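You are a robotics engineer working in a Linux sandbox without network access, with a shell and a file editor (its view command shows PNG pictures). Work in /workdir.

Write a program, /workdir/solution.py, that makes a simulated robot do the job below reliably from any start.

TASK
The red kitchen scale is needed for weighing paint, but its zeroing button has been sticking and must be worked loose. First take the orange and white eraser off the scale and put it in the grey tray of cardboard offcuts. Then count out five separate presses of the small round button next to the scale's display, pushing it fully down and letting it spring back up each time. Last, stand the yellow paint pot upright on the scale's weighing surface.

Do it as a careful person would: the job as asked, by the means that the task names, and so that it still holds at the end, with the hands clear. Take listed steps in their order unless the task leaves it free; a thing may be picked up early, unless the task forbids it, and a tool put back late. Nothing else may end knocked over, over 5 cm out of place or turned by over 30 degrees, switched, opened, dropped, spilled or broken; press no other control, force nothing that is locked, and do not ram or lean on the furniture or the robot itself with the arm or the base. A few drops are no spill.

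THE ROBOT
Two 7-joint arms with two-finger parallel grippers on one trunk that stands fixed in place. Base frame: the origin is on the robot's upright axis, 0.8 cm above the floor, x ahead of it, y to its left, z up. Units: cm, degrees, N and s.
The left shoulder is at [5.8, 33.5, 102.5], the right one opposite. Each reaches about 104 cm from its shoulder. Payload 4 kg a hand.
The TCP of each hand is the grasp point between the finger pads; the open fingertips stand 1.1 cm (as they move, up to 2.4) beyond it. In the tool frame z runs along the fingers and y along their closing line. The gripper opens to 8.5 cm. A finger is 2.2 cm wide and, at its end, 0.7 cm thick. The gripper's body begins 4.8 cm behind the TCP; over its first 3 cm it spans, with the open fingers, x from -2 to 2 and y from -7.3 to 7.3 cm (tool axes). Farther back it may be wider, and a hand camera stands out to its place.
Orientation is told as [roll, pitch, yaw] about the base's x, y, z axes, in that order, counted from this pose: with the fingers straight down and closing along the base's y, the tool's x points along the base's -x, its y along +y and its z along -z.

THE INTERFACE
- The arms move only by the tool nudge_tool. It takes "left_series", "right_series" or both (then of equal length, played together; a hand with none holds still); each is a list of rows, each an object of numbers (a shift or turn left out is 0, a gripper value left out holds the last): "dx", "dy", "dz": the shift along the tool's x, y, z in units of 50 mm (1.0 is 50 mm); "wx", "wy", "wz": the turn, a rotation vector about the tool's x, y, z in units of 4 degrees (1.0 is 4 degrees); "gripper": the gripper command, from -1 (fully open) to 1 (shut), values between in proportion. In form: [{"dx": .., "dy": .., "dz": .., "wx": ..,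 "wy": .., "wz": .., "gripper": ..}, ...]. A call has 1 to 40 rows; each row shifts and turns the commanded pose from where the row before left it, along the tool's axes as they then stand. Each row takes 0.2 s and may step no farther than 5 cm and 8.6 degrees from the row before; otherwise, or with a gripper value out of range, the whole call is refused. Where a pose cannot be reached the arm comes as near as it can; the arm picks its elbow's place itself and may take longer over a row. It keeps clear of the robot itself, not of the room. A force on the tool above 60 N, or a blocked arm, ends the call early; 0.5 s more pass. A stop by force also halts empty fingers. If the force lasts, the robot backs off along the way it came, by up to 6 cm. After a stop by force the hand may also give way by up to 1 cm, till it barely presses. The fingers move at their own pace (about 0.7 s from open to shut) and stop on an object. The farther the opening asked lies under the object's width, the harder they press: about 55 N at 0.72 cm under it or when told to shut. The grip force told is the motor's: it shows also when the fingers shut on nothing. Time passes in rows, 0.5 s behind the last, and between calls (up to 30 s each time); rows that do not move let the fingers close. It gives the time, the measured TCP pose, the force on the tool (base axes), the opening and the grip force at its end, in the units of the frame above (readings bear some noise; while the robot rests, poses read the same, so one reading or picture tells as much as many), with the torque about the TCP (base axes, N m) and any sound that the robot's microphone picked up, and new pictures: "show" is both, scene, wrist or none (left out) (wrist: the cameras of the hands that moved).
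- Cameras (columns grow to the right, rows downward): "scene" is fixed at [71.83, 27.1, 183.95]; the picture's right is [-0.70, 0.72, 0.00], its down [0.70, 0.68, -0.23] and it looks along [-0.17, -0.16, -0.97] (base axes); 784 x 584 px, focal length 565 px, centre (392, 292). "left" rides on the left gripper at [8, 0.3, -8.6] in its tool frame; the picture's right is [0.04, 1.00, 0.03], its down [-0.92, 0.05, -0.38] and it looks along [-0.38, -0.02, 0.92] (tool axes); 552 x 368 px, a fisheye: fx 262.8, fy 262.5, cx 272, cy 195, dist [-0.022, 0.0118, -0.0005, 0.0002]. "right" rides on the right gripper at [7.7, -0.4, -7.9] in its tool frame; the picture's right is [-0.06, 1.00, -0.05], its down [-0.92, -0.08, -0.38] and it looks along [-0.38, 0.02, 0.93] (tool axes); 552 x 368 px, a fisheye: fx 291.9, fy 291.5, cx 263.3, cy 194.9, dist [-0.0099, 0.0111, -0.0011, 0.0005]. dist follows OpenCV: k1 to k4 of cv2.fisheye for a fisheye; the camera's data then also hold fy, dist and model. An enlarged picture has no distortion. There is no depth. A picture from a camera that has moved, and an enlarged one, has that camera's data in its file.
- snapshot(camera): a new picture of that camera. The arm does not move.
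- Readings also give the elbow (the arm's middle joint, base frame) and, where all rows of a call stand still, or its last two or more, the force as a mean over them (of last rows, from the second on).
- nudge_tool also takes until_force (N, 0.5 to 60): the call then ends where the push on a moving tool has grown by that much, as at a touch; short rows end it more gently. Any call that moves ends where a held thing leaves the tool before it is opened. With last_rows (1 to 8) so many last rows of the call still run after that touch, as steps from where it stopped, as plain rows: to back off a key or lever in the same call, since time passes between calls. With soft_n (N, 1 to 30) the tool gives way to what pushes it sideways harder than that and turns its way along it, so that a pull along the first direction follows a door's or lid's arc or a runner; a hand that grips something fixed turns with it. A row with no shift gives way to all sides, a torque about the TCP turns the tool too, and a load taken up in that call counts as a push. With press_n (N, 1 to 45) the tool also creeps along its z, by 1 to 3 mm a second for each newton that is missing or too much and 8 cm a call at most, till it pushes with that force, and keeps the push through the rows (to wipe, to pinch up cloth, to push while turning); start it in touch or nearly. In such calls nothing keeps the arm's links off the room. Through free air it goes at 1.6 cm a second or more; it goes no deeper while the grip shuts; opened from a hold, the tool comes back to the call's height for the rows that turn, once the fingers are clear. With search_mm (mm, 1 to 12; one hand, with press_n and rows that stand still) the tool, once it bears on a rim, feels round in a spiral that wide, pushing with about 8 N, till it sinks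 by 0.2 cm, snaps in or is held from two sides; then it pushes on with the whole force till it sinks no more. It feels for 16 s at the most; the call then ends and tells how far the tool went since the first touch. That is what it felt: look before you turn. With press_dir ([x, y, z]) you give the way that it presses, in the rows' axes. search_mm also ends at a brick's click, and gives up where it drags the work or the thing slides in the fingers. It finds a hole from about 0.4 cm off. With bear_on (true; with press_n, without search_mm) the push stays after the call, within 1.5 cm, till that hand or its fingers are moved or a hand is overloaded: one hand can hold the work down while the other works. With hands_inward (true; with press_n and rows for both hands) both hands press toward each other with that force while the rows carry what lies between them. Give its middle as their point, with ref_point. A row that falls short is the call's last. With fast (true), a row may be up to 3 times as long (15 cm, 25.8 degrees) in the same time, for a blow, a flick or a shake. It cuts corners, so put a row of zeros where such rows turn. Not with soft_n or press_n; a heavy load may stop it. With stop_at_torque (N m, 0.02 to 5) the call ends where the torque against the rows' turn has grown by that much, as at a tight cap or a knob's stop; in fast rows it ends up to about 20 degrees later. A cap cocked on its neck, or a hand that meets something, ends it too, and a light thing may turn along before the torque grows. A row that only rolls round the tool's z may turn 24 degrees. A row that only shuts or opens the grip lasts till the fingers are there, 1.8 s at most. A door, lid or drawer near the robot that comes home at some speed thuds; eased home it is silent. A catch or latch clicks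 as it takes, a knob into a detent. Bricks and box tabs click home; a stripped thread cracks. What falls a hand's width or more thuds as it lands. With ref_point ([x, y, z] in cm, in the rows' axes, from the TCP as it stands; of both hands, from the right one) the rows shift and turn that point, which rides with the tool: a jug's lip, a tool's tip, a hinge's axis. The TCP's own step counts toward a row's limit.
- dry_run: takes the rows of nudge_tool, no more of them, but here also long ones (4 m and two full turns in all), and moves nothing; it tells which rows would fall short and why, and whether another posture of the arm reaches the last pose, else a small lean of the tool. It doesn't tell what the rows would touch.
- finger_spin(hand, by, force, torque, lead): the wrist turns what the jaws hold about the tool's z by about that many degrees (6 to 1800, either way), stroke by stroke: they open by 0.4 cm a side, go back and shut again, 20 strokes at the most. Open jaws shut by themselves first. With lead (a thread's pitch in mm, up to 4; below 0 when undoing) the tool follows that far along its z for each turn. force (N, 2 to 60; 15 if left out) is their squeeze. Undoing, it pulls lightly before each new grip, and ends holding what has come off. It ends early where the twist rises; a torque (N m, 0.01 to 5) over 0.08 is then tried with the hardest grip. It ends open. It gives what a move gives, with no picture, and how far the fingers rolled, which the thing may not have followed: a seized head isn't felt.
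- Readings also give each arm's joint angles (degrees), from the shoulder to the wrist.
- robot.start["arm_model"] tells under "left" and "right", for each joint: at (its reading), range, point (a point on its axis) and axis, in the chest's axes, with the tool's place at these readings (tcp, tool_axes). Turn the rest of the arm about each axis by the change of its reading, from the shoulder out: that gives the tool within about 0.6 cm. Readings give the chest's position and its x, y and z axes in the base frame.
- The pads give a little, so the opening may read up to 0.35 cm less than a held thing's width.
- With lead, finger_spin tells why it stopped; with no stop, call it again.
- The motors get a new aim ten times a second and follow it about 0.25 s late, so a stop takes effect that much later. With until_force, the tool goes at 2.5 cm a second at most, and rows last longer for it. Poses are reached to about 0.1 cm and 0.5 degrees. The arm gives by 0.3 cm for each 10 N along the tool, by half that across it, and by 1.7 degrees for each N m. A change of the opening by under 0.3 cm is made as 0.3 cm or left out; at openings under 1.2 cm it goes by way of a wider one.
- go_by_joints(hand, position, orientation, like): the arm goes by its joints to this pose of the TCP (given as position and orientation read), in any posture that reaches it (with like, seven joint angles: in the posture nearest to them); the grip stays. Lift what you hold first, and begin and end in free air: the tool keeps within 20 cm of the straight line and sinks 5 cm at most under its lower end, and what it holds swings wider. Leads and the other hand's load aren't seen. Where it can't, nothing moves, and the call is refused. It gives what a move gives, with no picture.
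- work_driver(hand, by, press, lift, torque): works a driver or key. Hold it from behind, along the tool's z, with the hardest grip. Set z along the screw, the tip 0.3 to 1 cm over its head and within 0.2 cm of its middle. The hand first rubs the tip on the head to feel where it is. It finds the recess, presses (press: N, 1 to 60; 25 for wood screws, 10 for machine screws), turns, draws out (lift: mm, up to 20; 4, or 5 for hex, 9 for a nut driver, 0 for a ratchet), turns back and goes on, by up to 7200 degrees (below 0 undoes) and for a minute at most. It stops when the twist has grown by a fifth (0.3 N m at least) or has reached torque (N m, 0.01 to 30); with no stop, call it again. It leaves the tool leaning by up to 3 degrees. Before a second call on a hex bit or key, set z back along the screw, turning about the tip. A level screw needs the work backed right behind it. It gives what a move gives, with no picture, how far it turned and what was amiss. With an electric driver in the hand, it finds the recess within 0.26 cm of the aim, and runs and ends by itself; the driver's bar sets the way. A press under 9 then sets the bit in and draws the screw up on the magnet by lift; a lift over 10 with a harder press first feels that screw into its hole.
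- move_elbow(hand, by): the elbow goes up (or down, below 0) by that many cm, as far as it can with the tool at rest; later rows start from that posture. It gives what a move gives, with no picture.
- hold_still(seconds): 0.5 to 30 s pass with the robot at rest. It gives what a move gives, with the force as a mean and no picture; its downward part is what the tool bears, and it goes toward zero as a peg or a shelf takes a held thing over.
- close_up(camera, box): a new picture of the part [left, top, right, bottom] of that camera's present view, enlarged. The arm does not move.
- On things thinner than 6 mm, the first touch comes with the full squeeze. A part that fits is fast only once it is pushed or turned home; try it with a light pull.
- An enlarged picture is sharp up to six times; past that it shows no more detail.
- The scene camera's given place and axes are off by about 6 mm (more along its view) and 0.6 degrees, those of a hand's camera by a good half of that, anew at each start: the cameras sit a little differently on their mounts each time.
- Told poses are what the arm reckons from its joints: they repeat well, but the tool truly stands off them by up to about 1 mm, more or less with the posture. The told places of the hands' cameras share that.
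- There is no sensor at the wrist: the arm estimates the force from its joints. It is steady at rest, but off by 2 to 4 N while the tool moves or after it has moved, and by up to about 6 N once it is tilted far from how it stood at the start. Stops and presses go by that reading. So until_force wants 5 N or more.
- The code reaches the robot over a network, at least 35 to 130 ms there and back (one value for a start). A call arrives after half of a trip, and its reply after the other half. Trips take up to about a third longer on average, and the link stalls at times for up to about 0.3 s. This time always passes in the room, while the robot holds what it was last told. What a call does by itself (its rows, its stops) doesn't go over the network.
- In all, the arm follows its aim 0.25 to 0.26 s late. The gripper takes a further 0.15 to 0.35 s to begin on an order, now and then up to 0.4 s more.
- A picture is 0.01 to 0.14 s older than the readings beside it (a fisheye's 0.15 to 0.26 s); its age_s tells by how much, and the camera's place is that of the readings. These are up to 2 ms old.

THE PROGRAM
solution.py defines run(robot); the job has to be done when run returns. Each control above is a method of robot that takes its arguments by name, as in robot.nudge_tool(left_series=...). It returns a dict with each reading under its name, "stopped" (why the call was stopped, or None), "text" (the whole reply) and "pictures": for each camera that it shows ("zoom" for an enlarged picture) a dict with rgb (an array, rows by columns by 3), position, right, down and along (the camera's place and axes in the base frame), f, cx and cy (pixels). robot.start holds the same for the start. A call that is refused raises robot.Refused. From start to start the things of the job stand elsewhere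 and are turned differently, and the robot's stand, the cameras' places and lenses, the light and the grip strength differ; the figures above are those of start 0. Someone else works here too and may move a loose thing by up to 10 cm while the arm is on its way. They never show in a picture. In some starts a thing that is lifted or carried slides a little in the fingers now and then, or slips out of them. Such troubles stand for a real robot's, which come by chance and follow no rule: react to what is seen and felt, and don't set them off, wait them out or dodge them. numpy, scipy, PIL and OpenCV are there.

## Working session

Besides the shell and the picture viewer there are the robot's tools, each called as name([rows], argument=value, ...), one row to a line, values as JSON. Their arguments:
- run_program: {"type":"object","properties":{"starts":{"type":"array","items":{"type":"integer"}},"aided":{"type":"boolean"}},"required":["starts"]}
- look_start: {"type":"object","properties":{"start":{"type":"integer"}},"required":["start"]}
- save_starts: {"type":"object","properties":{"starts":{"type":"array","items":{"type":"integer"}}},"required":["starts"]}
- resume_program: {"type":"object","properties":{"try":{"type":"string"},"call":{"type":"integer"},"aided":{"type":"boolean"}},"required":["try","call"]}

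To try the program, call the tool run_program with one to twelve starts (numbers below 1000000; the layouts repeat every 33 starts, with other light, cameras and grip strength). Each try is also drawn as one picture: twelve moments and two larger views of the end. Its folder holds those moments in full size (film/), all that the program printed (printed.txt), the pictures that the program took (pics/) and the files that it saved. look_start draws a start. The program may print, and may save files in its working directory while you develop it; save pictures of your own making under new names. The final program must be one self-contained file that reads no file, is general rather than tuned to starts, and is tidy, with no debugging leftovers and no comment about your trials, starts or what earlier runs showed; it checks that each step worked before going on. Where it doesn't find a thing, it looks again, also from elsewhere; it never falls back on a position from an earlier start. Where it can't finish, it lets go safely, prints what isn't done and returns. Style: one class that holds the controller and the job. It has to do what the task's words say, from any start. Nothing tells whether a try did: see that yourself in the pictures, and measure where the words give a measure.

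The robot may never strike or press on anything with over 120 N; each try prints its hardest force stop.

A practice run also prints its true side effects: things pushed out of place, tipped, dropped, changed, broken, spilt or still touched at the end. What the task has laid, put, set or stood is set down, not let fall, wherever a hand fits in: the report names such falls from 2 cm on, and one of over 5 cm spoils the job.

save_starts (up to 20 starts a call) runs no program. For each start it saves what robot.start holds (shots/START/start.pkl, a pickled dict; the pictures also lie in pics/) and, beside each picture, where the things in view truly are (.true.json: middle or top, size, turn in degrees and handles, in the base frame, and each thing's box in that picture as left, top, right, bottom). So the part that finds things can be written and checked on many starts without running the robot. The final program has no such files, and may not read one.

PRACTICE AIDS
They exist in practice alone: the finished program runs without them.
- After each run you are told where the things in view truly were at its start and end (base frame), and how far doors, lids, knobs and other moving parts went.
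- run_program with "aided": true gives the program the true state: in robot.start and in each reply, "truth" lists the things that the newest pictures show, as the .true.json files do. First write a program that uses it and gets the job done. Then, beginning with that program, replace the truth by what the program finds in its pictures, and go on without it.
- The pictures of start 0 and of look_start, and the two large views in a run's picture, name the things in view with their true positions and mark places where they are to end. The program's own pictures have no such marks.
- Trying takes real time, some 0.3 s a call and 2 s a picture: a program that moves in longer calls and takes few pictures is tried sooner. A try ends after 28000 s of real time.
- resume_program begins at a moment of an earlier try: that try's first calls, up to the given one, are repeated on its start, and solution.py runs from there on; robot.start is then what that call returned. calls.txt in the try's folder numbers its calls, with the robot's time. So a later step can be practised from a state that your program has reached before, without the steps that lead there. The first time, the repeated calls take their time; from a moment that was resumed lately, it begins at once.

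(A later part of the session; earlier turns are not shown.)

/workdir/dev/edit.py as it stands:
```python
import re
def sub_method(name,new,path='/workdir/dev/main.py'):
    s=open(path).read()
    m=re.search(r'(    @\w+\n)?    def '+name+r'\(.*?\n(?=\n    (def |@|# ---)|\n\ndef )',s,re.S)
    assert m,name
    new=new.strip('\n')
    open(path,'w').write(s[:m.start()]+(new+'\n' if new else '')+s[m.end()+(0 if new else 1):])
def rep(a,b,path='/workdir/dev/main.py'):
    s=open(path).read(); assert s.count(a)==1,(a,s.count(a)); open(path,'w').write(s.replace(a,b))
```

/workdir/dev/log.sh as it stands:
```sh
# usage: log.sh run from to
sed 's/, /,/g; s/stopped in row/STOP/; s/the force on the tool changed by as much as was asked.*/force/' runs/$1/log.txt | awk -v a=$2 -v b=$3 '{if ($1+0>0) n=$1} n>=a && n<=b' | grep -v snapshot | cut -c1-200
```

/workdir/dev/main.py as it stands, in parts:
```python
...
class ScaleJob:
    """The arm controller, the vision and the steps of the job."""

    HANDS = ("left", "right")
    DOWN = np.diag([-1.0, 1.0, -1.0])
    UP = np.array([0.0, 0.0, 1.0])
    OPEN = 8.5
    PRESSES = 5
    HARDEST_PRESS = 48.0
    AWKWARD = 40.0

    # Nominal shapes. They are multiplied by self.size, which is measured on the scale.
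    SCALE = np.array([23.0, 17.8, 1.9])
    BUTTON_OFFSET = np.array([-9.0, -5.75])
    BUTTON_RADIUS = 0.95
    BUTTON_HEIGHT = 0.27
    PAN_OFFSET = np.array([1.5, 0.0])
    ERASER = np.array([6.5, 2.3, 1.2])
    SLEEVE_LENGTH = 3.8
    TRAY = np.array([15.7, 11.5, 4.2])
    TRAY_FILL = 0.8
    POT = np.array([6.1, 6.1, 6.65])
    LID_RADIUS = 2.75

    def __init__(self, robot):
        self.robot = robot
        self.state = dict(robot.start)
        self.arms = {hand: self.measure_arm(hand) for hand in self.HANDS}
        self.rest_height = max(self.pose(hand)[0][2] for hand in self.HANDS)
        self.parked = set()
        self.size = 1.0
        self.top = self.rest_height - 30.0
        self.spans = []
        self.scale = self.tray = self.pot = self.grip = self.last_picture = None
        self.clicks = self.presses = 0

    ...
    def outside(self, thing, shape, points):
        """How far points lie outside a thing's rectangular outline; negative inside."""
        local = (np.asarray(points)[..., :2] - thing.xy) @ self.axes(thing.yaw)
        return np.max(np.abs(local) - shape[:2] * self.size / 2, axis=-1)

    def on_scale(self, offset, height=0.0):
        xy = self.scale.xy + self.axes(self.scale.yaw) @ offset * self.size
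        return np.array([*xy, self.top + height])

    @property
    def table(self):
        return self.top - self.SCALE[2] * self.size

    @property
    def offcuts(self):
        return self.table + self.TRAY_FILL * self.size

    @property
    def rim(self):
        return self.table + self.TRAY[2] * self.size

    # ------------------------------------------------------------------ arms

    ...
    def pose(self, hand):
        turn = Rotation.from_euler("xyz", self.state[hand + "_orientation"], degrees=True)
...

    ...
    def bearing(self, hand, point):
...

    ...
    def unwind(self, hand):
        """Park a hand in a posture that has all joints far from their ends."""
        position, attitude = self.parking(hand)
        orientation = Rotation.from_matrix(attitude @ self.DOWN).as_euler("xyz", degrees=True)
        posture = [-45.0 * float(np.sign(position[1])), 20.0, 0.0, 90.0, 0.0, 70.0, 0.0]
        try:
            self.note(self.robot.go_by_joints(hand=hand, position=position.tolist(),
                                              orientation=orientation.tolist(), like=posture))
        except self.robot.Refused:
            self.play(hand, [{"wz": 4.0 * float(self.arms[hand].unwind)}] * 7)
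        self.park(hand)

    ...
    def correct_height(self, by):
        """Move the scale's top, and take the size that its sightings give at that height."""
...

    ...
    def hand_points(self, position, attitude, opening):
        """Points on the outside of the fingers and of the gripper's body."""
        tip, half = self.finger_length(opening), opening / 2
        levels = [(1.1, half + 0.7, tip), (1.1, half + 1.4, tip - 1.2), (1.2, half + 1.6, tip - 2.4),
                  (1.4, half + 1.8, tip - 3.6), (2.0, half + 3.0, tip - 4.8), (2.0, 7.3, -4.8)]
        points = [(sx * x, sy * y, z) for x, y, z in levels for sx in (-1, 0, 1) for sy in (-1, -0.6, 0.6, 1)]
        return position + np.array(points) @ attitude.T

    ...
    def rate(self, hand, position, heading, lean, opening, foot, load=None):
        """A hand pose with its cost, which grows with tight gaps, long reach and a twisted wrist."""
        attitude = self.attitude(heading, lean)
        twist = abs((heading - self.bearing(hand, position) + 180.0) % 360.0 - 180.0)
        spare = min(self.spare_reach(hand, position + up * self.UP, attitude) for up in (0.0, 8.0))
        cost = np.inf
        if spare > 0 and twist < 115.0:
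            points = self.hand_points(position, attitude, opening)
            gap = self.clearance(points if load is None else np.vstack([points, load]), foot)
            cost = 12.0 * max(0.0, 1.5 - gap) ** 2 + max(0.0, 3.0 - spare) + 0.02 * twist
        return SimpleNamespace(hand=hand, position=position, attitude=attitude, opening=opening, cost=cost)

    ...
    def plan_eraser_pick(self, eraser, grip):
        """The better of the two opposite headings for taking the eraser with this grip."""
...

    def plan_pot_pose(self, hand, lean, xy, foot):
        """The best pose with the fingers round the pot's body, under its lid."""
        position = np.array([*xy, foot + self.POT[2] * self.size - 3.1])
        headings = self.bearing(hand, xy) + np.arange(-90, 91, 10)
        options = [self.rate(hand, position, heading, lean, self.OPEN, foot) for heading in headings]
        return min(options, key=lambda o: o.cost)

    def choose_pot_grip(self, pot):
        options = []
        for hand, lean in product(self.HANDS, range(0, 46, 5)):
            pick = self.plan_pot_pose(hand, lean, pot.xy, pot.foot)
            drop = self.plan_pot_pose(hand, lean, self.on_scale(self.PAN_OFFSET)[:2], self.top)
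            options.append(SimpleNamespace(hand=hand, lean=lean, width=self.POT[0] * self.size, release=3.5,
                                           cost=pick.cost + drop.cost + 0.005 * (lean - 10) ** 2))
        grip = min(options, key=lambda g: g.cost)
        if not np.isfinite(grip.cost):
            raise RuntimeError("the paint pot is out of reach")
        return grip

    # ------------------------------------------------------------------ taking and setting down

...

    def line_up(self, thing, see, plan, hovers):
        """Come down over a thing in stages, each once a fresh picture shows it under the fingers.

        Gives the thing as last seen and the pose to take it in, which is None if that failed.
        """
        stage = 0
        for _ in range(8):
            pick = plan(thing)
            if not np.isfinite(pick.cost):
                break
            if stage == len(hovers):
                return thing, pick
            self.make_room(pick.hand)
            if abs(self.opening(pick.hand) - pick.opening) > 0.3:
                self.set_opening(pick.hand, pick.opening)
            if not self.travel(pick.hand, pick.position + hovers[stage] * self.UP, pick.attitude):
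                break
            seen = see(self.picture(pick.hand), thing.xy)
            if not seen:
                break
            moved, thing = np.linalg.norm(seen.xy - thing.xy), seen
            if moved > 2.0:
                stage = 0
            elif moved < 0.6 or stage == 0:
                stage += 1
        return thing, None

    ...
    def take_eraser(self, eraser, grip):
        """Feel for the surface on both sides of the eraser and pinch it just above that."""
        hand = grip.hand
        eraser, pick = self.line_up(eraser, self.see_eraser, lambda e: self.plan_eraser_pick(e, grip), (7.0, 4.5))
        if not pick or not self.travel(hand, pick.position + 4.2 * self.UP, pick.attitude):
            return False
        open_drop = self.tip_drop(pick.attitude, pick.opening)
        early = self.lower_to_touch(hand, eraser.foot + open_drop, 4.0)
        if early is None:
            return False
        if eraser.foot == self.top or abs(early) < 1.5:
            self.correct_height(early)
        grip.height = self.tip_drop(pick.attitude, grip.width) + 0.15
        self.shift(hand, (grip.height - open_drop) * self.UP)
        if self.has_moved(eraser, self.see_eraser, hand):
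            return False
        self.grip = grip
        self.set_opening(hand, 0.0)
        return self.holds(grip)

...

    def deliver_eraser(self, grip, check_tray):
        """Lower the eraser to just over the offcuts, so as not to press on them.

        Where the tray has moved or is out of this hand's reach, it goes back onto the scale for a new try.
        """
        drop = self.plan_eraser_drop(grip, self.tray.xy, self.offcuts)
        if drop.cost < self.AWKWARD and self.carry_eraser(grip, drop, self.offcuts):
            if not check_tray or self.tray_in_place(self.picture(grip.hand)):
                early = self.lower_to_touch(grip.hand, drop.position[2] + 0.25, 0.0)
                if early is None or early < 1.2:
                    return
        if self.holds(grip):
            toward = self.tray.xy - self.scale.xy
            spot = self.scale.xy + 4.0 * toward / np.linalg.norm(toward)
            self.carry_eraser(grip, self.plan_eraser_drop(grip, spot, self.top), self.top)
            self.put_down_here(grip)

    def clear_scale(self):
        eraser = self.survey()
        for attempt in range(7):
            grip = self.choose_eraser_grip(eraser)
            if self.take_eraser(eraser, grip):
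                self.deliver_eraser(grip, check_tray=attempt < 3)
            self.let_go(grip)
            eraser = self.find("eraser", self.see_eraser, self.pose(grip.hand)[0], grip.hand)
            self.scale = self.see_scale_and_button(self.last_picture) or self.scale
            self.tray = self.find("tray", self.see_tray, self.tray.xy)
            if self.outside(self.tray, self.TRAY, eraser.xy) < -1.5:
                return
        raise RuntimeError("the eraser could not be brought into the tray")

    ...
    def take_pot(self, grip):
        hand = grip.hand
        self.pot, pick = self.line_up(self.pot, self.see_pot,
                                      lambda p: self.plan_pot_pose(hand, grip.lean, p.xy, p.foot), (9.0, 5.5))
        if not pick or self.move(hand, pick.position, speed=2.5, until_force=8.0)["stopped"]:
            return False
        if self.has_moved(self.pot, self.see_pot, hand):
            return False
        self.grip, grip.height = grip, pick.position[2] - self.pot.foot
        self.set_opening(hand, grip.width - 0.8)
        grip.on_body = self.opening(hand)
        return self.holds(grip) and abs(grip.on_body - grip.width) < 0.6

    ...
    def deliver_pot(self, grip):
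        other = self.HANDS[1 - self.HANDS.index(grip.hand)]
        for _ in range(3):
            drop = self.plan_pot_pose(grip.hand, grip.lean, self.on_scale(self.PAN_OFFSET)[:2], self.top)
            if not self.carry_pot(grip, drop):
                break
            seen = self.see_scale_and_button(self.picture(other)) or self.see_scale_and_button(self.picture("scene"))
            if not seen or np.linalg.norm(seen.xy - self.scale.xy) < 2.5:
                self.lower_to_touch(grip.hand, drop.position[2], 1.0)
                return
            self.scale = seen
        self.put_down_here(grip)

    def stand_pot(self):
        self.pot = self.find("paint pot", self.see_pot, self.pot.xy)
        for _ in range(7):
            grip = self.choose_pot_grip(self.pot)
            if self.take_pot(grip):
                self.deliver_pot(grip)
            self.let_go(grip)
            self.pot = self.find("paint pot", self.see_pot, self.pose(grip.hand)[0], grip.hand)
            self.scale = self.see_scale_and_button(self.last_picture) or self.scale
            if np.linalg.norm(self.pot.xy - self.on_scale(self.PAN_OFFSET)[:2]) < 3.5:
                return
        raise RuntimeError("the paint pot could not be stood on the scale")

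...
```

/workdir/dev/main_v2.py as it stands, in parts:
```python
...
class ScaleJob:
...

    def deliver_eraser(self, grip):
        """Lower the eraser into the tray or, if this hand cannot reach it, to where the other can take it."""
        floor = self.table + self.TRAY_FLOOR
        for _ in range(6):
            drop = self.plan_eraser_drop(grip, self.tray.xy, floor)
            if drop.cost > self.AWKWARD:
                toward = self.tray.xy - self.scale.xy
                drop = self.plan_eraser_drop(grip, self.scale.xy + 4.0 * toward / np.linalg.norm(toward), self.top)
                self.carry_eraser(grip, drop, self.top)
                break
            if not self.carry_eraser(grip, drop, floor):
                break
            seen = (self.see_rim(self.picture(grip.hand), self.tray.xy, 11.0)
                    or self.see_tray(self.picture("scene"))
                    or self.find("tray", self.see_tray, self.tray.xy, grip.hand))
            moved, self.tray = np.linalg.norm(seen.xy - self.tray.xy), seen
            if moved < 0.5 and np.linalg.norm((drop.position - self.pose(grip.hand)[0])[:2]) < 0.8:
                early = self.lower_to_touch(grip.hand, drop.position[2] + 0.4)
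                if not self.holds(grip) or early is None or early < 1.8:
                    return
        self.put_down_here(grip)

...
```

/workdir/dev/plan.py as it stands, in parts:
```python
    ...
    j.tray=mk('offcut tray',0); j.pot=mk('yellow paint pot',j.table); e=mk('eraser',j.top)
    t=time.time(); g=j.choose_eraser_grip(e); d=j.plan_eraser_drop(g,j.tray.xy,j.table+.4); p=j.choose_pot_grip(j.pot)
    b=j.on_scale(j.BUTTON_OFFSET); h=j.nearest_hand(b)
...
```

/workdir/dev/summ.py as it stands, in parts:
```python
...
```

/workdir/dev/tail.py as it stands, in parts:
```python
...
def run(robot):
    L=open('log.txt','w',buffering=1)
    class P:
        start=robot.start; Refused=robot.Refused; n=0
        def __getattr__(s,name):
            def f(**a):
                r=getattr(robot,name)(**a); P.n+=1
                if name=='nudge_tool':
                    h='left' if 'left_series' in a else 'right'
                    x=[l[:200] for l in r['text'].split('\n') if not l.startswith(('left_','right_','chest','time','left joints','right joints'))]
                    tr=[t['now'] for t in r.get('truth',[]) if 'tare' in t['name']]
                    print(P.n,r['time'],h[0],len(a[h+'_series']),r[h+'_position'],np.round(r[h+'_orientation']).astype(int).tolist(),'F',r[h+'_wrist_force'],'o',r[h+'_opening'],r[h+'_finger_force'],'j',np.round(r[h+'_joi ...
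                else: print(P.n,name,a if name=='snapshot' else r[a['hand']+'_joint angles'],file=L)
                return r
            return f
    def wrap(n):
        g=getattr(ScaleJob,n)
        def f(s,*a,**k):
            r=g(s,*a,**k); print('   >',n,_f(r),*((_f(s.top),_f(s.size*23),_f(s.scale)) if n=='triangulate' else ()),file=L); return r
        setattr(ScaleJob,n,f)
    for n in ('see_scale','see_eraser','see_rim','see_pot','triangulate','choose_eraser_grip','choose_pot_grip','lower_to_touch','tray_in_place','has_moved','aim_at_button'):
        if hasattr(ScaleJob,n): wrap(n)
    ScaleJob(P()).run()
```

```bash
cd /workdir && cat > /tmp/e.py <<'E'
import sys; sys.path.insert(0,'/workdir/dev')
from edit import *
rep('''        posture = [-45.0 * float(np.sign(position[1])), 20.0, 0.0, 90.0, 0.0, 70.0, 0.0]
''','')
rep("like=posture","like=self.POSTURE")
rep('''    OPEN = 8.5
''','''    POSTURE = [-45.0, 20.0, 0.0, 90.0, 0.0, 70.0, 0.0]
    OPEN = 8.5
''')
rep("HARDEST_PRESS = 48.0","HARDEST_PRESS = 54.0")
rep("PAN_OFFSET = np.array([1.5, 0.0])","PAN_OFFSET = np.array([1.85, 0.0])")
rep('''        self.spans = []
        self.scale''','''        self.spans, self.touches = [], []
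        self.scale''')
rep('''        if eraser.foot == self.top or abs(early) < 1.5:
            self.correct_height(early)
''','''        tips = self.hand_points(*self.pose(hand), pick.opening)[0]
        if self.outside(self.scale, self.SCALE, tips).min() < -1.0:
            self.touches.append(eraser.foot + early)
            self.correct_height(min(self.touches) - self.top)
''')
rep('''"""Points on the outside of the fingers and of the gripper's body."""''','''"""Rings of points round the hand, from the fingertips up to the gripper's body."""''')
rep("points = [(sx * x, sy * y, z) for x, y, z in levels for sx in (-1, 0, 1) for sy in (-1, -0.6, 0.6, 1)]","points = [[(sx * x, sy * y, z) for sx in (-1, 0, 1) for sy in (-1, -0.6, 0.6, 1)] for x, y, z in levels]")
rep("points = self.hand_points(position, attitude, opening)\n","points = self.hand_points(position, attitude, opening).reshape(-1, 3)\n")
rep('''    def line_up(self, thing, see, plan, hovers):
        """Come down over a thing in stages, each once a fresh picture shows it under the fingers.

        Gives the thing as last seen and the pose to take it in, which is None if that failed.
''','''    def line_up(self, thing, grip, see, plan, hovers):
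        """Come down over a thing in stages, each once a fresh picture shows it under the fingers.

        Gives the thing as last seen and the pose to take it in, which is None if that failed.
        A try that is not wary goes by the look from above where the close pictures show nothing.
''')
rep('''            pick = plan(thing)
''','''            pick = plan(thing, grip)
''')
rep('''            if not seen:
                break
            moved, thing''','''            if not seen and grip.wary:
                break
            seen = seen or thing
            moved, thing''')
rep("self.line_up(eraser, self.see_eraser, lambda e: self.plan_eraser_pick(e, grip), (7.0, 4.5))","self.line_up(eraser, grip, self.see_eraser, self.plan_eraser_pick, (7.0, 4.5))")
rep('''self.line_up(self.pot, self.see_pot,
                                      lambda p: self.plan_pot_pose(hand, grip.lean, p.xy, p.foot), (9.0, 5.5))''',"self.line_up(self.pot, grip, self.see_pot, self.plan_pot_pose, (9.0, 5.5))")
sub_method('plan_pot_pose','''
    def plan_pot_pose(self, place, grip):
        """The best pose with the fingers round the body of a pot that stands at this place."""
        position = np.array([*place.xy, place.foot + grip.height])
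        headings = self.bearing(grip.hand, place.xy) + np.arange(-90, 91, 10)
        options = [self.rate(grip.hand, position, heading, grip.lean, self.OPEN, place.foot) for heading in headings]
        return min(options, key=lambda o: o.cost)
''')
sub_method('choose_pot_grip','''
    def choose_pot_grip(self, pot):
        options = []
        for hand, lean in product(self.HANDS, range(0, 46, 5)):
            grip = SimpleNamespace(hand=hand, lean=lean, width=self.POT[0] * self.size, release=3.5,
                                   height=self.POT[2] * self.size - 3.1)
            grip.cost = sum(self.plan_pot_pose(at, grip).cost for at in (pot, self.pan)) + 0.005 * (lean - 10) ** 2
            options.append(grip)
        grip = min(options, key=lambda g: g.cost)
        if not np.isfinite(grip.cost):
            raise RuntimeError("the paint pot is out of reach")
        return grip
''')
rep('''    @property
    def table(self):''','''    @property
    def pan(self):
        return SimpleNamespace(xy=self.on_scale(self.PAN_OFFSET)[:2], foot=self.top)

    @property
    def table(self):''')
rep("self.plan_pot_pose(grip.hand, grip.lean, self.on_scale(self.PAN_OFFSET)[:2], self.top)","self.plan_pot_pose(self.pan, grip)")
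rep("self.pot.xy - self.on_scale(self.PAN_OFFSET)[:2]","self.pot.xy - self.pan.xy")
rep("        self.grip, grip.height = grip, pick.position[2] - self.pot.foot\n","        self.grip = grip\n")
rep("def deliver_eraser(self, grip, check_tray):","def deliver_eraser(self, grip):")
rep("if not check_tray or","if not grip.wary or")
rep('''            if self.take_eraser(eraser, grip):
                self.deliver_eraser(grip, check_tray=attempt < 3)''','''            grip.wary = attempt < self.WARY_TRIES
            if self.take_eraser(eraser, grip):
                self.deliver_eraser(grip)''')
rep("        for attempt in range(7):","        for attempt in range(self.TRIES):")
rep('''        for _ in range(7):
            grip = self.choose_pot_grip(self.pot)
''','''        for attempt in range(self.TRIES):
            grip = self.choose_pot_grip(self.pot)
            grip.wary = attempt < self.WARY_TRIES
''')
rep('''    AWKWARD = 40.0
''','''    AWKWARD = 40.0
    TRIES = 8
    WARY_TRIES = 4
''')
E
python3 /tmp/e.py && cat dev/main.py dev/tail.py > solution.py && sed -i 's/j.table+.4/j.offcuts/g' dev/plan.py && python3 dev/plan.py
```

```text
0 l 0 10 0.9 0.4 pot r 10 0.0 btn r 12 | 1 r 0 25 1.0 9.0 pot r 15 0.1 btn r 10 | 2 l 0 0 1.4 1.0 pot r 15 0.1 btn l 12
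3 l 90 10 1.3 1.8 pot r 25 1.1 btn r 5 | 4 l 0 0 1.3 0.1 pot r 10 0.0 btn r 14 | 5 l 90 15 0.4 2.0 pot r 10 0.0 btn r 15
6 l 0 30 3.4 0.9 pot r 20 1.0 btn r 5 | 7 l 0 5 0.9 0.5 pot r 15 0.1 btn r 9 | 8 l 0 25 3.8 1.2 pot r 25 1.7 btn r 2
9 l 0 15 0.2 1.2 pot r 25 1.1 btn l 5 | 10 l 0 10 1.1 0.6 pot l 20 0.5 btn l 11 | 11 l 0 15 3.2 0.6 pot r 10 0.0 btn r 12
12 l 0 25 2.8 2.4 pot r 30 2.0 btn r -0 | 13 l 0 10 4.3 0.3 pot l 25 1.1 btn l 10 | 14 l 0 5 1.8 0.5 pot r 25 1.9 btn r 2
15 r 0 30 1.1 10.5 pot r 20 0.5 btn r 4 | 16 l 0 0 0.7 0.2 pot r 10 0.0 btn r 12 | 17 l 90 20 0.5 1.2 pot r 15 0.1 btn r 9
18 l 0 0 0.0 1.9 pot r 10 0.0 btn r 18 | 19 l 0 15 0.9 2.8 pot r 15 0.1 btn r 9 | 20 l 0 0 1.3 2.7 pot r 10 0.0 btn r 15
21 l 0 10 2.8 0.4 pot r 20 0.5 btn l 12 | 22 l 0 10 1.7 2.1 pot r 10 0.0 btn r 18 | 23 l 90 20 2.3 1.4 pot r 15 0.1 btn r 8
24 l 0 0 1.4 0.6 pot r 20 0.5 btn r 7 | 25 l 0 0 1.0 0.0 pot r 10 0.0 btn r 13 | 26 l 0 15 0.1 1.4 pot r 10 0.0 btn r 16
27 l 0 25 3.9 1.1 pot r 20 0.5 btn r 8 | 28 l 0 5 1.0 0.4 pot r 10 0.0 btn r 16 | 29 l 0 0 1.1 0.2 pot r 10 0.0 btn r 11
30 l 0 20 2.8 3.5 pot r 10 0.0 btn r 17 | 31 r 0 35 0.9 7.7 pot r 10 0.0 btn r 11 | 32 l 0 15 5.7 0.0 pot r 10 0.0 btn r 16
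Counter({('left', 0, 'ok'): 208, ('left', 90, 'ok'): 33, ('right', 0, 'ok'): 20, ('right', 90, 'tight'): 1, ('left', 90, 'tight'): 1, ('right', 0, 'tight'): 1})
```

run_program(starts=[10,11,14,16,18,19,22,23])

```text
start 10: the program ran to its end; ended at 194 s after 103 calls; force stops 0; side effects: none; picture: runs/011_start10/film.png
truly, at the start (base frame, cm): eraser middle [73.1, 7.9, 79.4], turned -42.0 degrees; offcut tray top [62.2, 55.6, 77.4], turned -119.0 degrees; kitchen scale tare button middle [58.7, 8.3, 78.9], slid to -0.0 (shut 0.0, open 0.2); yellow paint pot middle [70.1, -9.3, 80.0], turned -99.0 degrees; kitchen scale pan top [69.9, 12.9, 78.8], turned -95.0 degrees; cardboard offcut middle [58.4, 53.2, 77.6], turned -120.0 degrees; offcut tray middle [62.2, 55.6, 79.0], turned -119.0 degrees; cardboard offcut middle [60.4, 56.8, 77.6], turned -129.0 degrees; cardboard offcut middle [64.0, 54.4, 77.6], turned -117.0 degrees; cardboard offcut middle [62.4, 60.4, 77.6], turned -131.0 degrees; cardboard offcut middle [66.0, 58.0, 77.6], turned -123.0 degrees; yellow paint lid middle [70.1, -9.3, 82.9], turned -99.0 degrees; cardboard top panel middle [78.6, 34.4, 77.2], turned -92.0 degrees; kitchen scale middle [68.0, 13.1, 77.9], turned -95.0 degrees
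truly, at the end (base frame, cm): eraser middle [62.8, 55.5, 78.3], turned 4.0 degrees; offcut tray top [62.2, 55.6, 77.4], turned -119.0 degrees; kitchen scale tare button middle [58.7, 8.3, 78.9], slid to -0.0 (shut 0.0, open 0.2); yellow paint pot middle [69.8, 12.9, 81.9], turned -83.0 degrees; kitchen scale pan top [69.9, 12.9, 78.8], turned -95.0 degrees; cardboard offcut middle [58.4, 53.2, 77.6], turned -120.0 degrees; offcut tray middle [62.2, 55.6, 79.0], turned -119.0 degrees; cardboard offcut middle [64.0, 54.4, 77.6], turned -117.0 degrees; cardboard offcut middle [60.4, 56.8, 77.6], turned -129.0 degrees; yellow paint lid middle [69.8, 12.9, 84.7], turned -83.0 degrees; cardboard offcut middle [66.0, 58.0, 77.6], turned -123.0 degrees; cardboard offcut middle [62.4, 60.4, 77.6], turned -131.0 degrees; cardboard top panel middle [78.6, 34.4, 77.2], turned -92.0 degrees; kitchen scale middle [68.0, 13.1, 77.9], turned -95.0 degrees; glue tip cap middle [79.2, -27.1, 77.5], turned 98.0 degrees
truly, parts that move: kitchen scale tare button slides from 0 (shut) to 2 (open) mm: -0 at the start, -0 to 2.1 on the way, -0 at the end; open box crank turns from 0 (shut) to 360 (open) degrees: -0 at the start, -0 to -0 on the way, -0 at the end; cardboard paddle slides from -6 (shut) to 1 (open) mm: -0.1 at the start, -0.1 to -0.1 on the way, -0.1 at the end; coin tipper turns from 0 (shut) to 62 (open) degrees: -0 at the start, -0 to -0 on the way, -0 at the end; coin bank drawer slides from 0 (shut) to 84 (open) mm: 0 at the start, 0 to 0 on the way, 0 at the end
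Done: put the eraser in the tray
Done: press the button five times
Done: stand the paint pot on the scale

start 11: the program ran to its end; ended at 161 s after 95 calls; force stops 1, the hardest at 60 N; side effects: none; picture: runs/011_start11/film.png
truly, at the start (base frame, cm): eraser middle [64.5, -5.8, 82.8], turned 84.0 degrees; offcut tray top [71.9, 26.8, 80.7], turned 118.0 degrees; kitchen scale tare button middle [57.4, -11.2, 82.3], slid to -0.0 (shut 0.0, open 0.2); yellow paint pot middle [64.2, -29.0, 83.5], turned -101.0 degrees; kitchen scale pan top [67.4, -4.0, 82.2], turned -82.0 degrees; yellow paint lid middle [64.2, -29.0, 86.3], turned -101.0 degrees; kitchen scale middle [65.5, -4.2, 81.3], turned -82.0 degrees; cardboard offcut middle [69.8, 25.9, 80.9], turned 120.0 degrees; cardboard offcut middle [71.8, 22.2, 80.9], turned 114.0 degrees; offcut tray middle [71.9, 26.8, 82.4], turned 118.0 degrees
truly, at the end (base frame, cm): eraser middle [71.8, 26.6, 81.7], turned -156.0 degrees; offcut tray top [71.9, 26.8, 80.7], turned 118.0 degrees; kitchen scale tare button middle [57.5, -11.1, 82.3], slid to -0.0 (shut 0.0, open 0.2); yellow paint pot middle [67.6, -4.2, 85.3], turned -80.0 degrees; kitchen scale pan top [67.5, -3.9, 82.2], turned -82.0 degrees; cardboard offcut middle [71.9, 31.4, 80.9], turned 117.0 degrees; cardboard offcut middle [69.8, 25.9, 80.9], turned 120.0 degrees; offcut tray middle [71.9, 26.8, 82.4], turned 118.0 degrees; cardboard offcut middle [73.9, 27.7, 80.9], turned 109.0 degrees; cardboard offcut middle [71.8, 22.2, 80.9], turned 114.0 degrees; cardboard offcut middle [75.9, 23.9, 80.9], turned 106.0 degrees; yellow paint lid middle [67.6, -4.2, 88.2], turned -80.0 degrees
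truly, parts that move: kitchen scale tare button slides from 0 (shut) to 2 (open) mm: -0 at the start, -0 to 2.1 on the way, -0 at the end; open box crank turns from 0 (shut) to 360 (open) degrees: -0 at the start, -0 to -0 on the way, -0 at the end; cardboard paddle slides from -7 (shut) to 1 (open) mm: -0.1 at the start, -0.1 to -0.1 on the way, -0.1 at the end; coin tipper turns from 0 (shut) to 62 (open) degrees: -0 at the start, -0 to -0 on the way, -0 at the end; coin bank drawer slides from 0 (shut) to 86 (open) mm: 0 at the start, 0 to 0 on the way, 0 at the end
Done: put the eraser in the tray
Done: press the button five times
Done: stand the paint pot on the scale

start 14: the program ran to its end; ended at 170 s after 98 calls; force stops 0; side effects: none; picture: runs/011_start14/film.png
truly, at the start (base frame, cm): eraser middle [67.8, 9.7, 84.4], turned -76.0 degrees; offcut tray top [64.0, 37.6, 82.3], turned -148.0 degrees; kitchen scale tare button middle [63.7, 0.0, 83.9], slid to -0.0 (shut 0.0, open 0.2); yellow paint pot middle [72.3, -17.5, 85.1], turned -70.0 degrees; kitchen scale pan top [72.3, 9.2, 83.8], turned -71.0 degrees; cardboard offcut middle [59.3, 37.4, 82.5], turned -149.0 degrees; offcut tray middle [64.0, 37.6, 84.0], turned -148.0 degrees; cardboard offcut middle [65.0, 35.6, 82.5], turned -146.0 degrees; cardboard offcut middle [63.0, 39.6, 82.5], turned -157.0 degrees; cardboard offcut middle [68.6, 37.9, 82.5], turned -152.0 degrees; cardboard offcut middle [66.6, 41.9, 82.5], turned -160.0 degrees; kitchen scale middle [70.5, 8.6, 82.9], turned -71.0 degrees
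truly, at the end (base frame, cm): eraser middle [64.3, 37.9, 83.3], turned -20.0 degrees; offcut tray top [64.0, 37.6, 82.3], turned -148.0 degrees; kitchen scale tare button middle [63.7, 0.0, 83.9], slid to -0.0 (shut 0.0, open 0.2); yellow paint pot middle [72.8, 9.1, 87.0], turned -50.0 degrees; kitchen scale pan top [72.3, 9.2, 83.8], turned -71.0 degrees; cardboard offcut middle [59.3, 37.4, 82.5], turned -149.0 degrees; offcut tray middle [64.0, 37.6, 84.0], turned -148.0 degrees; cardboard offcut middle [62.9, 39.6, 82.5], turned -157.0 degrees; cardboard offcut middle [65.0, 35.6, 82.5], turned -146.0 degrees; cardboard offcut middle [66.6, 41.9, 82.5], turned -160.0 degrees; cardboard offcut middle [68.6, 37.9, 82.5], turned -152.0 degrees; yellow paint lid middle [72.8, 9.1, 90.0], turned -50.0 degrees
truly, parts that move: kitchen scale tare button slides from 0 (shut) to 2 (open) mm: -0 at the start, -0 to 2.1 on the way, -0 at the end; open box crank turns from 0 (shut) to 360 (open) degrees: -0 at the start, -0 to -0 on the way, -0 at the end; cardboard paddle slides from -7 (shut) to 1 (open) mm: -0.1 at the start, -0.1 to -0.1 on the way, -0.1 at the end; coin bank drawer slides from 0 (shut) to 88 (open) mm: 0 at the start, 0 to 0 on the way, 0 at the end; coin bank crank turns from 0 (shut) to 360 (open) degrees: -0 at the start, -0 to -0 on the way, -0 at the end; push rod slides from -1 (shut) to 26 (open) mm: -0.1 at the start, -0.1 to -0.1 on the way, -0.1 at the end
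Done: put the eraser in the tray
Done: press the button five times
Done: stand the paint pot on the scale

start 16: the program ran to its end; ended at 165 s after 99 calls; force stops 0; side effects: none; picture: runs/011_start16/film.png
truly, at the start (base frame, cm): eraser middle [57.8, 4.9, 80.8], turned 8.0 degrees; offcut tray top [61.0, 40.5, 78.7], turned -32.0 degrees; kitchen scale tare button middle [53.3, -2.3, 80.3], slid to -0.0 (shut 0.0, open 0.2); yellow paint pot middle [64.6, -20.6, 81.4], turned -71.0 degrees; kitchen scale pan top [63.6, 4.3, 80.2], turned -85.0 degrees; yellow paint lid middle [64.6, -20.6, 84.3], turned -71.0 degrees; cardboard offcut middle [56.2, 41.1, 78.9], turned -44.0 degrees; kitchen scale middle [61.7, 4.1, 79.2], turned -85.0 degrees; cardboard offcut middle [59.7, 38.8, 78.9], turned -42.0 degrees; cardboard offcut middle [63.2, 36.6, 78.9], turned -34.0 degrees; offcut tray middle [61.0, 40.5, 80.4], turned -32.0 degrees; cardboard offcut middle [58.8, 44.5, 78.9], turned -36.0 degrees; cardboard offcut middle [62.4, 42.3, 78.9], turned -30.0 degrees
truly, at the end (base frame, cm): eraser middle [61.5, 41.0, 79.7], turned 19.0 degrees; offcut tray top [61.0, 40.5, 78.7], turned -32.0 degrees; kitchen scale tare button middle [53.4, -2.3, 80.3], slid to -0.0 (shut 0.0, open 0.2); yellow paint pot middle [63.6, 4.3, 83.3], turned -50.0 degrees; kitchen scale pan top [63.7, 4.4, 80.2], turned -85.0 degrees; cardboard offcut middle [56.2, 41.1, 78.9], turned -44.0 degrees; offcut tray middle [61.0, 40.5, 80.4], turned -32.0 degrees; cardboard offcut middle [59.7, 38.8, 78.9], turned -42.0 degrees; cardboard offcut middle [58.8, 44.5, 78.9], turned -36.0 degrees; cardboard offcut middle [63.2, 36.6, 78.9], turned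 -34.0 degrees; yellow paint lid middle [63.6, 4.3, 86.2], turned -50.0 degrees; cardboard top panel middle [81.3, 36.0, 78.5], turned -95.0 degrees
truly, parts that move: kitchen scale tare button slides from 0 (shut) to 2 (open) mm: -0 at the start, -0 to 2.1 on the way, -0 at the end; cardboard paddle slides from -6 (shut) to 1 (open) mm: -0.1 at the start, -0.1 to -0.1 on the way, -0.1 at the end; open box crank turns from 0 (shut) to 360 (open) degrees: -0 at the start, -0 to -0 on the way, -0 at the end; coin bank drawer slides from 0 (shut) to 86 (open) mm: 0 at the start, 0 to 0 on the way, 0 at the end
Done: put the eraser in the tray
Done: press the button five times
Done: stand the paint pot on the scale

start 18: the program ran to its end; ended at 250 s after 122 calls; force stops 0; side effects: none; picture: runs/011_start18/film.png
truly, at the start (base frame, cm): eraser middle [55.8, -0.7, 75.9], turned -34.0 degrees; offcut tray top [55.9, 42.0, 74.0], turned 21.0 degrees; kitchen scale tare button middle [50.2, -6.0, 75.5], slid to -0.0 (shut 0.0, open 0.2); yellow paint pot middle [58.5, -22.1, 76.5], turned -69.0 degrees; kitchen scale pan top [60.5, -1.3, 75.4], turned -93.0 degrees; yellow paint lid middle [58.5, -22.1, 79.2], turned -69.0 degrees; kitchen scale middle [58.8, -1.2, 74.5], turned -93.0 degrees; cardboard offcut middle [52.9, 38.7, 74.2], turned 9.0 degrees; cardboard offcut middle [51.8, 42.6, 74.2], turned 17.0 degrees; cardboard offcut middle [56.5, 40.1, 74.2], turned 12.0 degrees; offcut tray middle [55.9, 42.0, 75.6], turned 21.0 degrees
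truly, at the end (base frame, cm): eraser middle [56.3, 41.3, 74.9], turned -33.0 degrees; offcut tray top [55.9, 42.0, 74.0], turned 21.0 degrees; kitchen scale tare button middle [50.2, -6.0, 75.5], slid to -0.0 (shut 0.0, open 0.2); yellow paint pot middle [60.5, -1.3, 78.3], turned -51.0 degrees; kitchen scale pan top [60.5, -1.3, 75.4], turned -93.0 degrees; cardboard offcut middle [52.9, 38.7, 74.2], turned 9.0 degrees; offcut tray middle [55.9, 42.0, 75.6], turned 21.0 degrees; cardboard offcut middle [51.8, 42.6, 74.2], turned 17.0 degrees; cardboard offcut middle [56.5, 40.1, 74.2], turned 12.0 degrees; cardboard offcut middle [55.4, 44.0, 74.2], turned 24.0 degrees; cardboard offcut middle [60.1, 41.5, 74.2], turned 20.0 degrees; glue tip cap middle [74.1, -27.4, 74.1], turned 137.0 degrees; coin tipper middle [86.8, -41.7, 83.2], turned to -0.0 degrees (shut 0.0, open 62.0)
truly, parts that move: kitchen scale tare button slides from 0 (shut) to 2 (open) mm: -0 at the start, -0 to 1.9 on the way, -0 at the end; coin tipper turns from 0 (shut) to 62 (open) degrees: -0 at the start, -0 to -0 on the way, -0 at the end; push rod slides from 0 (shut) to 23 (open) mm: -0.1 at the start, -0.1 to -0.1 on the way, -0.1 at the end; coin bank crank turns from 0 (shut) to 360 (open) degrees: -0 at the start, -0 to -0 on the way, -0 at the end; cardboard paddle slides from -6 (shut) to 1 (open) mm: -0.1 at the start, -0.1 to -0.1 on the way, -0.1 at the end; open box crank turns from 0 (shut) to 360 (open) degrees: -0 at the start, -0 to -0 on the way, -0 at the end; coin bank drawer slides from 0 (shut) to 79 (open) mm: 0 at the start, 0 to 0 on the way, 0 at the end
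Done: put the eraser in the tray
Done: press the button five times
Done: stand the paint pot on the scale

start 19: the program ran to its end; ended at 156 s after 96 calls; force stops 0; side effects: none; picture: runs/011_start19/film.png
truly, at the start (base frame, cm): eraser middle [62.5, -1.0, 76.7], turned 153.0 degrees; offcut tray top [76.2, 21.0, 74.8], turned 0.0 degrees; kitchen scale tare button middle [60.9, -7.1, 76.3], slid to -0.0 (shut 0.0, open 0.2); yellow paint pot middle [67.3, -23.4, 77.3], turned -87.0 degrees; kitchen scale pan top [69.2, 0.7, 76.2], turned -75.0 degrees; yellow paint lid middle [67.3, -23.4, 80.0], turned -87.0 degrees; cardboard offcut middle [72.4, 23.0, 75.0], turned -4.0 degrees; cardboard offcut middle [72.1, 19.0, 75.0], turned -11.0 degrees; offcut tray middle [76.2, 21.0, 76.4], turned 0.0 degrees; cardboard offcut middle [76.0, 19.0, 75.0], turned -9.0 degrees; cardboard offcut middle [76.3, 23.0, 75.0], turned 3.0 degrees; kitchen scale middle [67.5, 0.3, 75.3], turned -75.0 degrees; cardboard offcut middle [79.9, 19.0, 75.0], turned -1.0 degrees
truly, at the end (base frame, cm): eraser middle [76.1, 20.4, 75.7], turned 116.0 degrees; offcut tray top [76.2, 21.0, 74.8], turned 0.0 degrees; kitchen scale tare button middle [60.9, -7.1, 76.3], slid to -0.0 (shut 0.0, open 0.2); yellow paint pot middle [69.2, 0.6, 79.1], turned -69.0 degrees; kitchen scale pan top [69.2, 0.7, 76.2], turned -75.0 degrees; cardboard offcut middle [72.4, 23.0, 75.0], turned -4.0 degrees; coin middle [74.6, -49.3, 74.5], turned -51.0 degrees; cardboard offcut middle [72.1, 19.0, 75.0], turned -11.0 degrees; offcut tray middle [76.2, 21.0, 76.4], turned 0.0 degrees; cardboard offcut middle [76.3, 23.0, 75.0], turned 3.0 degrees; cardboard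 offcut middle [76.0, 19.0, 75.0], turned -9.0 degrees
truly, parts that move: kitchen scale tare button slides from 0 (shut) to 2 (open) mm: -0 at the start, -0 to 1.9 on the way, -0 at the end; open box crank turns from 0 (shut) to 360 (open) degrees: -0 at the start, -0 to -0 on the way, -0 at the end; cardboard paddle slides from -6 (shut) to 1 (open) mm: -0.1 at the start, -0.1 to -0.1 on the way, -0.1 at the end; coin tipper turns from 0 (shut) to 62 (open) degrees: -0 at the start, -0 to -0 on the way, -0 at the end; push rod slides from 0 (shut) to 23 (open) mm: -0.1 at the start, -0.1 to -0.1 on the way, -0.1 at the end; coin bank drawer slides from 0 (shut) to 79 (open) mm: 0 at the start, 0 to 0 on the way, 0 at the end
Done: put the eraser in the tray
Done: press the button five times
Done: stand the paint pot on the scale

start 22: the program ran to its end; ended at 184 s after 109 calls; force stops 0; side effects: none; picture: runs/011_start22/film.png
truly, at the start (base frame, cm): eraser middle [66.7, -5.0, 74.9], turned -72.0 degrees; offcut tray top [65.5, 15.0, 73.0], turned -40.0 degrees; kitchen scale tare button middle [51.2, -7.6, 74.4], slid to -0.0 (shut 0.0, open 0.2); yellow paint pot middle [57.6, -24.7, 75.5], turned -111.0 degrees; kitchen scale pan top [61.8, -4.1, 74.3], turned -99.0 degrees; cardboard offcut middle [61.2, 16.0, 73.2], turned -52.0 degrees; cardboard offcut middle [64.1, 13.6, 73.2], turned -49.0 degrees; yellow paint lid middle [57.6, -24.7, 78.1], turned -111.0 degrees; offcut tray middle [65.5, 15.0, 74.5], turned -40.0 degrees; cardboard offcut middle [64.0, 18.9, 73.2], turned -44.0 degrees; cardboard offcut middle [67.0, 16.4, 73.2], turned -37.0 degrees; cardboard offcut middle [67.1, 11.1, 73.2], turned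 -41.0 degrees; kitchen scale middle [60.1, -3.8, 73.5], turned -99.0 degrees; cardboard strip middle [79.2, -5.4, 81.6], turned -96.0 degrees; cardboard top panel middle [83.5, 22.9, 72.8], turned -45.0 degrees; open cardboard box middle [81.6, -5.7, 77.0], turned -98.0 degrees
truly, at the end (base frame, cm): eraser middle [65.9, 15.3, 73.9], turned 19.0 degrees; offcut tray top [65.5, 15.0, 73.0], turned -40.0 degrees; kitchen scale tare button middle [51.2, -7.6, 74.4], slid to -0.0 (shut 0.0, open 0.2); yellow paint pot middle [61.3, -3.8, 77.2], turned -92.0 degrees; kitchen scale pan top [61.8, -4.1, 74.3], turned -99.0 degrees; cardboard offcut middle [64.0, 18.9, 73.2], turned -44.0 degrees; cardboard offcut middle [61.2, 16.0, 73.2], turned -52.0 degrees; offcut tray middle [65.5, 15.0, 74.5], turned -40.0 degrees; cardboard offcut middle [64.1, 13.6, 73.2], turned -49.0 degrees; coin tipper middle [85.1, -44.0, 82.1], turned to -0.0 degrees (shut 0.0, open 62.0); yellow paint lid middle [61.3, -3.8, 79.8], turned -92.0 degrees; cardboard coin bank middle [82.7, -44.4, 77.6], turned -80.0 degrees; push rod middle [84.5, -44.1, 79.0], slid to -0.01 (shut 0.0, open 2.3); glue tip cap middle [79.1, -28.9, 73.1], turned 57.0 degrees; cardboard offcut middle [67.1, 11.1, 73.2], turned -41.0 degrees; coin bank crank middle [84.7, -45.5, 77.5], turned to -0.0 degrees (shut 0.0, open 360.0)
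truly, parts that move: kitchen scale tare button slides from 0 (shut) to 2 (open) mm: -0 at the start, -0 to 1.9 on the way, -0 at the end; coin tipper turns from 0 (shut) to 62 (open) degrees: -0 at the start, -0 to -0 on the way, -0 at the end; coin bank crank turns from 0 (shut) to 360 (open) degrees: -0 at the start, -0 to -0 on the way, -0 at the end; push rod slides from 0 (shut) to 23 (open) mm: -0.1 at the start, -0.1 to -0.1 on the way, -0.1 at the end; open box crank turns from 0 (shut) to 360 (open) degrees: -0 at the start, -0 to -0 on the way, -0 at the end; cardboard paddle slides from -6 (shut) to 1 (open) mm: -0.1 at the start, -0.1 to -0.1 on the way, -0.1 at the end; coin bank drawer slides from 0 (shut) to 78 (open) mm: 0 at the start, 0 to 0 on the way, 0 at the end
Done: put the eraser in the tray
Done: press the button five times
Done: stand the paint pot on the scale

start 23: the program ran to its end; ended at 171 s after 100 calls; force stops 0; side effects: none; picture: runs/011_start23/film.png
truly, at the start (base frame, cm): eraser middle [74.5, -2.9, 80.5], turned 41.0 degrees; offcut tray top [58.4, 38.8, 78.5], turned 110.0 degrees; kitchen scale tare button middle [58.5, -2.1, 80.0], slid to -0.0 (shut 0.0, open 0.2); yellow paint pot middle [69.2, -26.3, 81.2], turned -91.0 degrees; kitchen scale pan top [70.4, 0.1, 79.9], turned -107.0 degrees; yellow paint lid middle [69.2, -26.3, 84.0], turned -91.0 degrees; cardboard offcut middle [57.7, 34.4, 78.7], turned 106.0 degrees; cardboard offcut middle [56.3, 38.3, 78.7], turned 112.0 degrees; offcut tray middle [58.4, 38.8, 80.1], turned 110.0 degrees; cardboard offcut middle [61.9, 35.5, 78.7], turned 98.0 degrees; cardboard offcut middle [60.5, 39.4, 78.7], turned 101.0 degrees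; kitchen scale middle [68.6, 0.6, 79.0], turned -107.0 degrees; glue tip cap middle [76.1, -38.8, 78.6], turned 104.0 degrees; cardboard offcut middle [59.1, 43.2, 78.7], turned 109.0 degrees; instant glue bottle middle [82.1, -35.4, 83.4], turned -21.0 degrees
truly, at the end (base frame, cm): eraser middle [58.3, 39.0, 79.4], turned 108.0 degrees; offcut tray top [58.4, 38.8, 78.5], turned 110.0 degrees; kitchen scale tare button middle [58.5, -2.1, 80.0], slid to -0.0 (shut 0.0, open 0.2); yellow paint pot middle [70.4, 0.1, 83.0], turned -71.0 degrees; kitchen scale pan top [70.4, 0.1, 79.9], turned -107.0 degrees; offcut tray middle [58.4, 38.8, 80.1], turned 110.0 degrees; cardboard offcut middle [56.3, 38.3, 78.7], turned 112.0 degrees; cardboard offcut middle [57.7, 34.4, 78.7], turned 106.0 degrees; cardboard offcut middle [60.5, 39.4, 78.7], turned 101.0 degrees; cardboard offcut middle [59.1, 43.2, 78.7], turned 109.0 degrees; cardboard offcut middle [61.9, 35.5, 78.7], turned 98.0 degrees; glue tip cap middle [76.1, -38.8, 78.6], turned 104.0 degrees; instant glue bottle middle [82.1, -35.4, 83.4], turned -21.0 degrees
truly, parts that move: kitchen scale tare button slides from 0 (shut) to 2 (open) mm: -0 at the start, -0 to 2.1 on the way, -0 at the end; open box crank turns from 0 (shut) to 360 (open) degrees: -0 at the start, -0 to -0 on the way, -0 at the end; cardboard paddle slides from -6 (shut) to 1 (open) mm: -0.1 at the start, -0.1 to -0.1 on the way, -0.1 at the end; coin bank drawer slides from 0 (shut) to 84 (open) mm: 0 at the start, 0 to 0 on the way, 0 at the end
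Done: put the eraser in the tray
Done: press the button five times
Done: stand the paint pot on the scale
```

```bash
cd /workdir && python3 dev/summ.py 011 | cut -c1-520; for s in 10 11 14 16 18 19 22 23; do echo $s $(grep -E "tray_in_place|has_moved|go_by" runs/011_start$s/log.txt | awk '{print $2,$3,$4}' | sed 's/go_by_joints//'); done; sh dev/log.sh 011_start11 30 74 | grep " F " | awk '{print $1,$5,$8,$15}' | paste - - - | cut -c1-200
```

```text
011_start10 clicks 5 Fmax 31.9 touch ['0.57', 'None', '0.07'] S .78 .74 .51 .56 .84 .49 .85 E .49 .47 .46 .33 .44 R .75 .72 .72 P .84 .89 .89 .88 .78 .90
011_start11 clicks 5 Fmax 25.3 touch ['0.34', 'None', '0.05'] S .79 .73 .86 .76 .85 .72 .85 E .40 .42 .44 .46 .38 R .71 .70 .71 P .88 .89 .89 .84 .66 .90 65: heard: click stops so far: 1, the hardest at 60 N stopped in row 11 (right hand): the for 66: stops so far: 1, the hardest at 60 N 67: stops so far: 1, the hardest at 60 N 68: stops so far: 1, the hardest at 60 N 69: stops so far: 1, the hardest at 60 N 71: stops so far: 1, the hardest at 60 N 73: stops so far: 1, the hardest at 60 N 75: stops so far: 1, the h
011_start14 clicks 5 Fmax 13.7 touch ['0.17', 'None', '-0.03'] S .85 .75 .69 .79 .87 .74 .88 E .59 .49 .33 .24 .51 R .73 .68 .68 P .86 .87 .84 .80 .78 .86
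011_start16 clicks 5 Fmax 30.2 touch ['0.26', 'None', '-0.03'] S .80 .68 .84 .60 .86 .67 .87 E .46 .53 .49 .41 .46 R .70 .71 - .72 P .85 .89 .88 .85 .66 .90
011_start18 clicks 5 Fmax 18.5 touch ['0.02', 'None', '-0.03'] S .81 .75 .79 .66 .84 .74 .86 E .45 .48 .46 .41 .50 R - - - - - - - - - - - .60 - - - - - - - - - - - - - - - - - - - - - - - .70 - - - - .76 P .87 .87 .86 .84 .61 .87
011_start19 clicks 5 Fmax 13.0 touch ['0.76', 'None', '0.04'] S .75 .64 .86 .71 .85 .59 .85 E .37 .46 .46 .42 .40 R .70 .69 .68 P .82 .90 .90 .89 .79 .91
011_start22 clicks 5 Fmax 11.3 touch ['0.09', 'None', '0.06'] S .76 .69 - .84 .71 .78 .85 .67 .86 E .41 .27 - .39 .27 .29 .30 .43 R .73 .69 .69 - - .69 P .85 .87 .85 .86 .73 .88
011_start23 clicks 5 Fmax 24.7 touch ['0.04', 'None', '0.11'] S .77 .64 .83 .67 .83 .68 .86 E .45 .48 .48 .39 .42 R .72 .76 .77 P .84 .88 .85 .83 .66 .89
10 [-86.0, 29.4, [-85.4, 29.4, has_moved False tray_in_place True has_moved False
11 [-87.7, 28.2, [-87.5, 28.4, has_moved False tray_in_place True has_moved False
14 [-88.7, 27.7, [-88.5, 27.9, has_moved False tray_in_place True has_moved False
16 [-85.8, 29.3, [-85.9, 29.9, has_moved False tray_in_place True has_moved False
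18 [-85.0, 29.2, [-85.2, 29.7, has_moved False tray_in_place True has_moved False
19 [-82.7, 31.9, [-82.4, 31.4, has_moved False tray_in_place True has_moved False
22 [-82.2, 32.2, [-84.8, 37.2, has_moved False tray_in_place True has_moved False
23 [-85.0, 30.2, [-84.8, 29.8, has_moved False tray_in_place True has_moved False
30 [68.87,26.92,102.4] [1.4,0.9,0.3] 	32 [69.1,26.92,102.25] [1.3,1.7,0.8] 	34 [50.95,36.99,113.7] [-0.6,0.5,0.9] 
35 [62.91,-5.0,102.34] [-0.2,0.0,0.8] 	37 [62.92,-5.03,102.33] [-0.1,0.0,0.4] 	38 [57.64,-11.42,94.4] [-1.0,1.1,0.6] 
39 [57.67,-11.36,89.41] [-0.4,0.2,0.5] 	41 [57.5,-11.49,85.73] [-0.6,0.1,0.9] 	42 [57.59,-11.5,84.83] [-1.6,0.7,3.1] 
43 [57.6,-11.5,84.78] [-2.4,0.3,5.6] 	44 [57.56,-11.5,84.73] [-1.4,0.1,8.3] click	45 [57.57,-11.5,84.62] [-2.3,-0.8,11.1] 
46 [57.56,-11.51,84.58] [-3.4,-0.5,14.3] 	47 [57.56,-11.51,84.58] [-2.8,-1.2,17.2] 	48 [57.58,-11.48,84.58] [-2.9,-2.1,15.3] 
49 [57.59,-11.44,84.58] [-3.1,-1.3,21.9] 	50 [57.53,-11.49,85.73] [-0.9,0.4,-0.4] 	51 [57.53,-11.49,85.74] [-0.8,0.3,-0.3] 
52 [57.58,-11.55,84.59] [-0.3,-1.0,13.1] click	53 [57.67,-11.45,84.58] [-2.2,-0.9,15.9] 	54 [57.68,-11.44,84.57] [-3.2,-0.2,24.7] 
55 [57.61,-11.48,85.67] [-1.4,1.0,-0.4] 	56 [57.59,-11.5,85.78] [-1.2,1.0,-0.4] 	57 [57.61,-11.44,84.58] [-2.5,-0.6,17.4] click
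58 [57.63,-11.41,84.57] [-1.7,-0.4,24.9] 	59 [57.6,-11.52,85.69] [0.0,0.5,0.0] 	60 [57.6,-11.52,85.69] [0.1,0.6,-0.2] 
61 [57.63,-11.39,84.59] [-3.2,-0.9,16.4] click	62 [57.67,-11.36,84.58] [-3.0,-1.0,25.3] 	63 [57.62,-11.46,85.75] [-0.4,0.4,0.3] 
64 [57.62,-11.46,85.76] [-0.2,0.7,0.3] 	65 [57.76,-11.42,84.83] [-0.2,1.9,4.4] click	66 [57.92,-11.43,87.13] [-0.7,0.9,0.1] so
67 [57.91,-11.42,94.38] [-0.9,0.6,-0.2] so	68 [57.9,-11.42,94.37] [-1.2,0.6,-0.1] so	69 [60.84,-29.81,102.31] [0.1,1.1,0.8] so
71 [64.29,-29.21,92.85] [-0.4,0.2,1.5] so	73 [64.18,-29.33,89.35] [-1.5,0.1,1.2] so	
```

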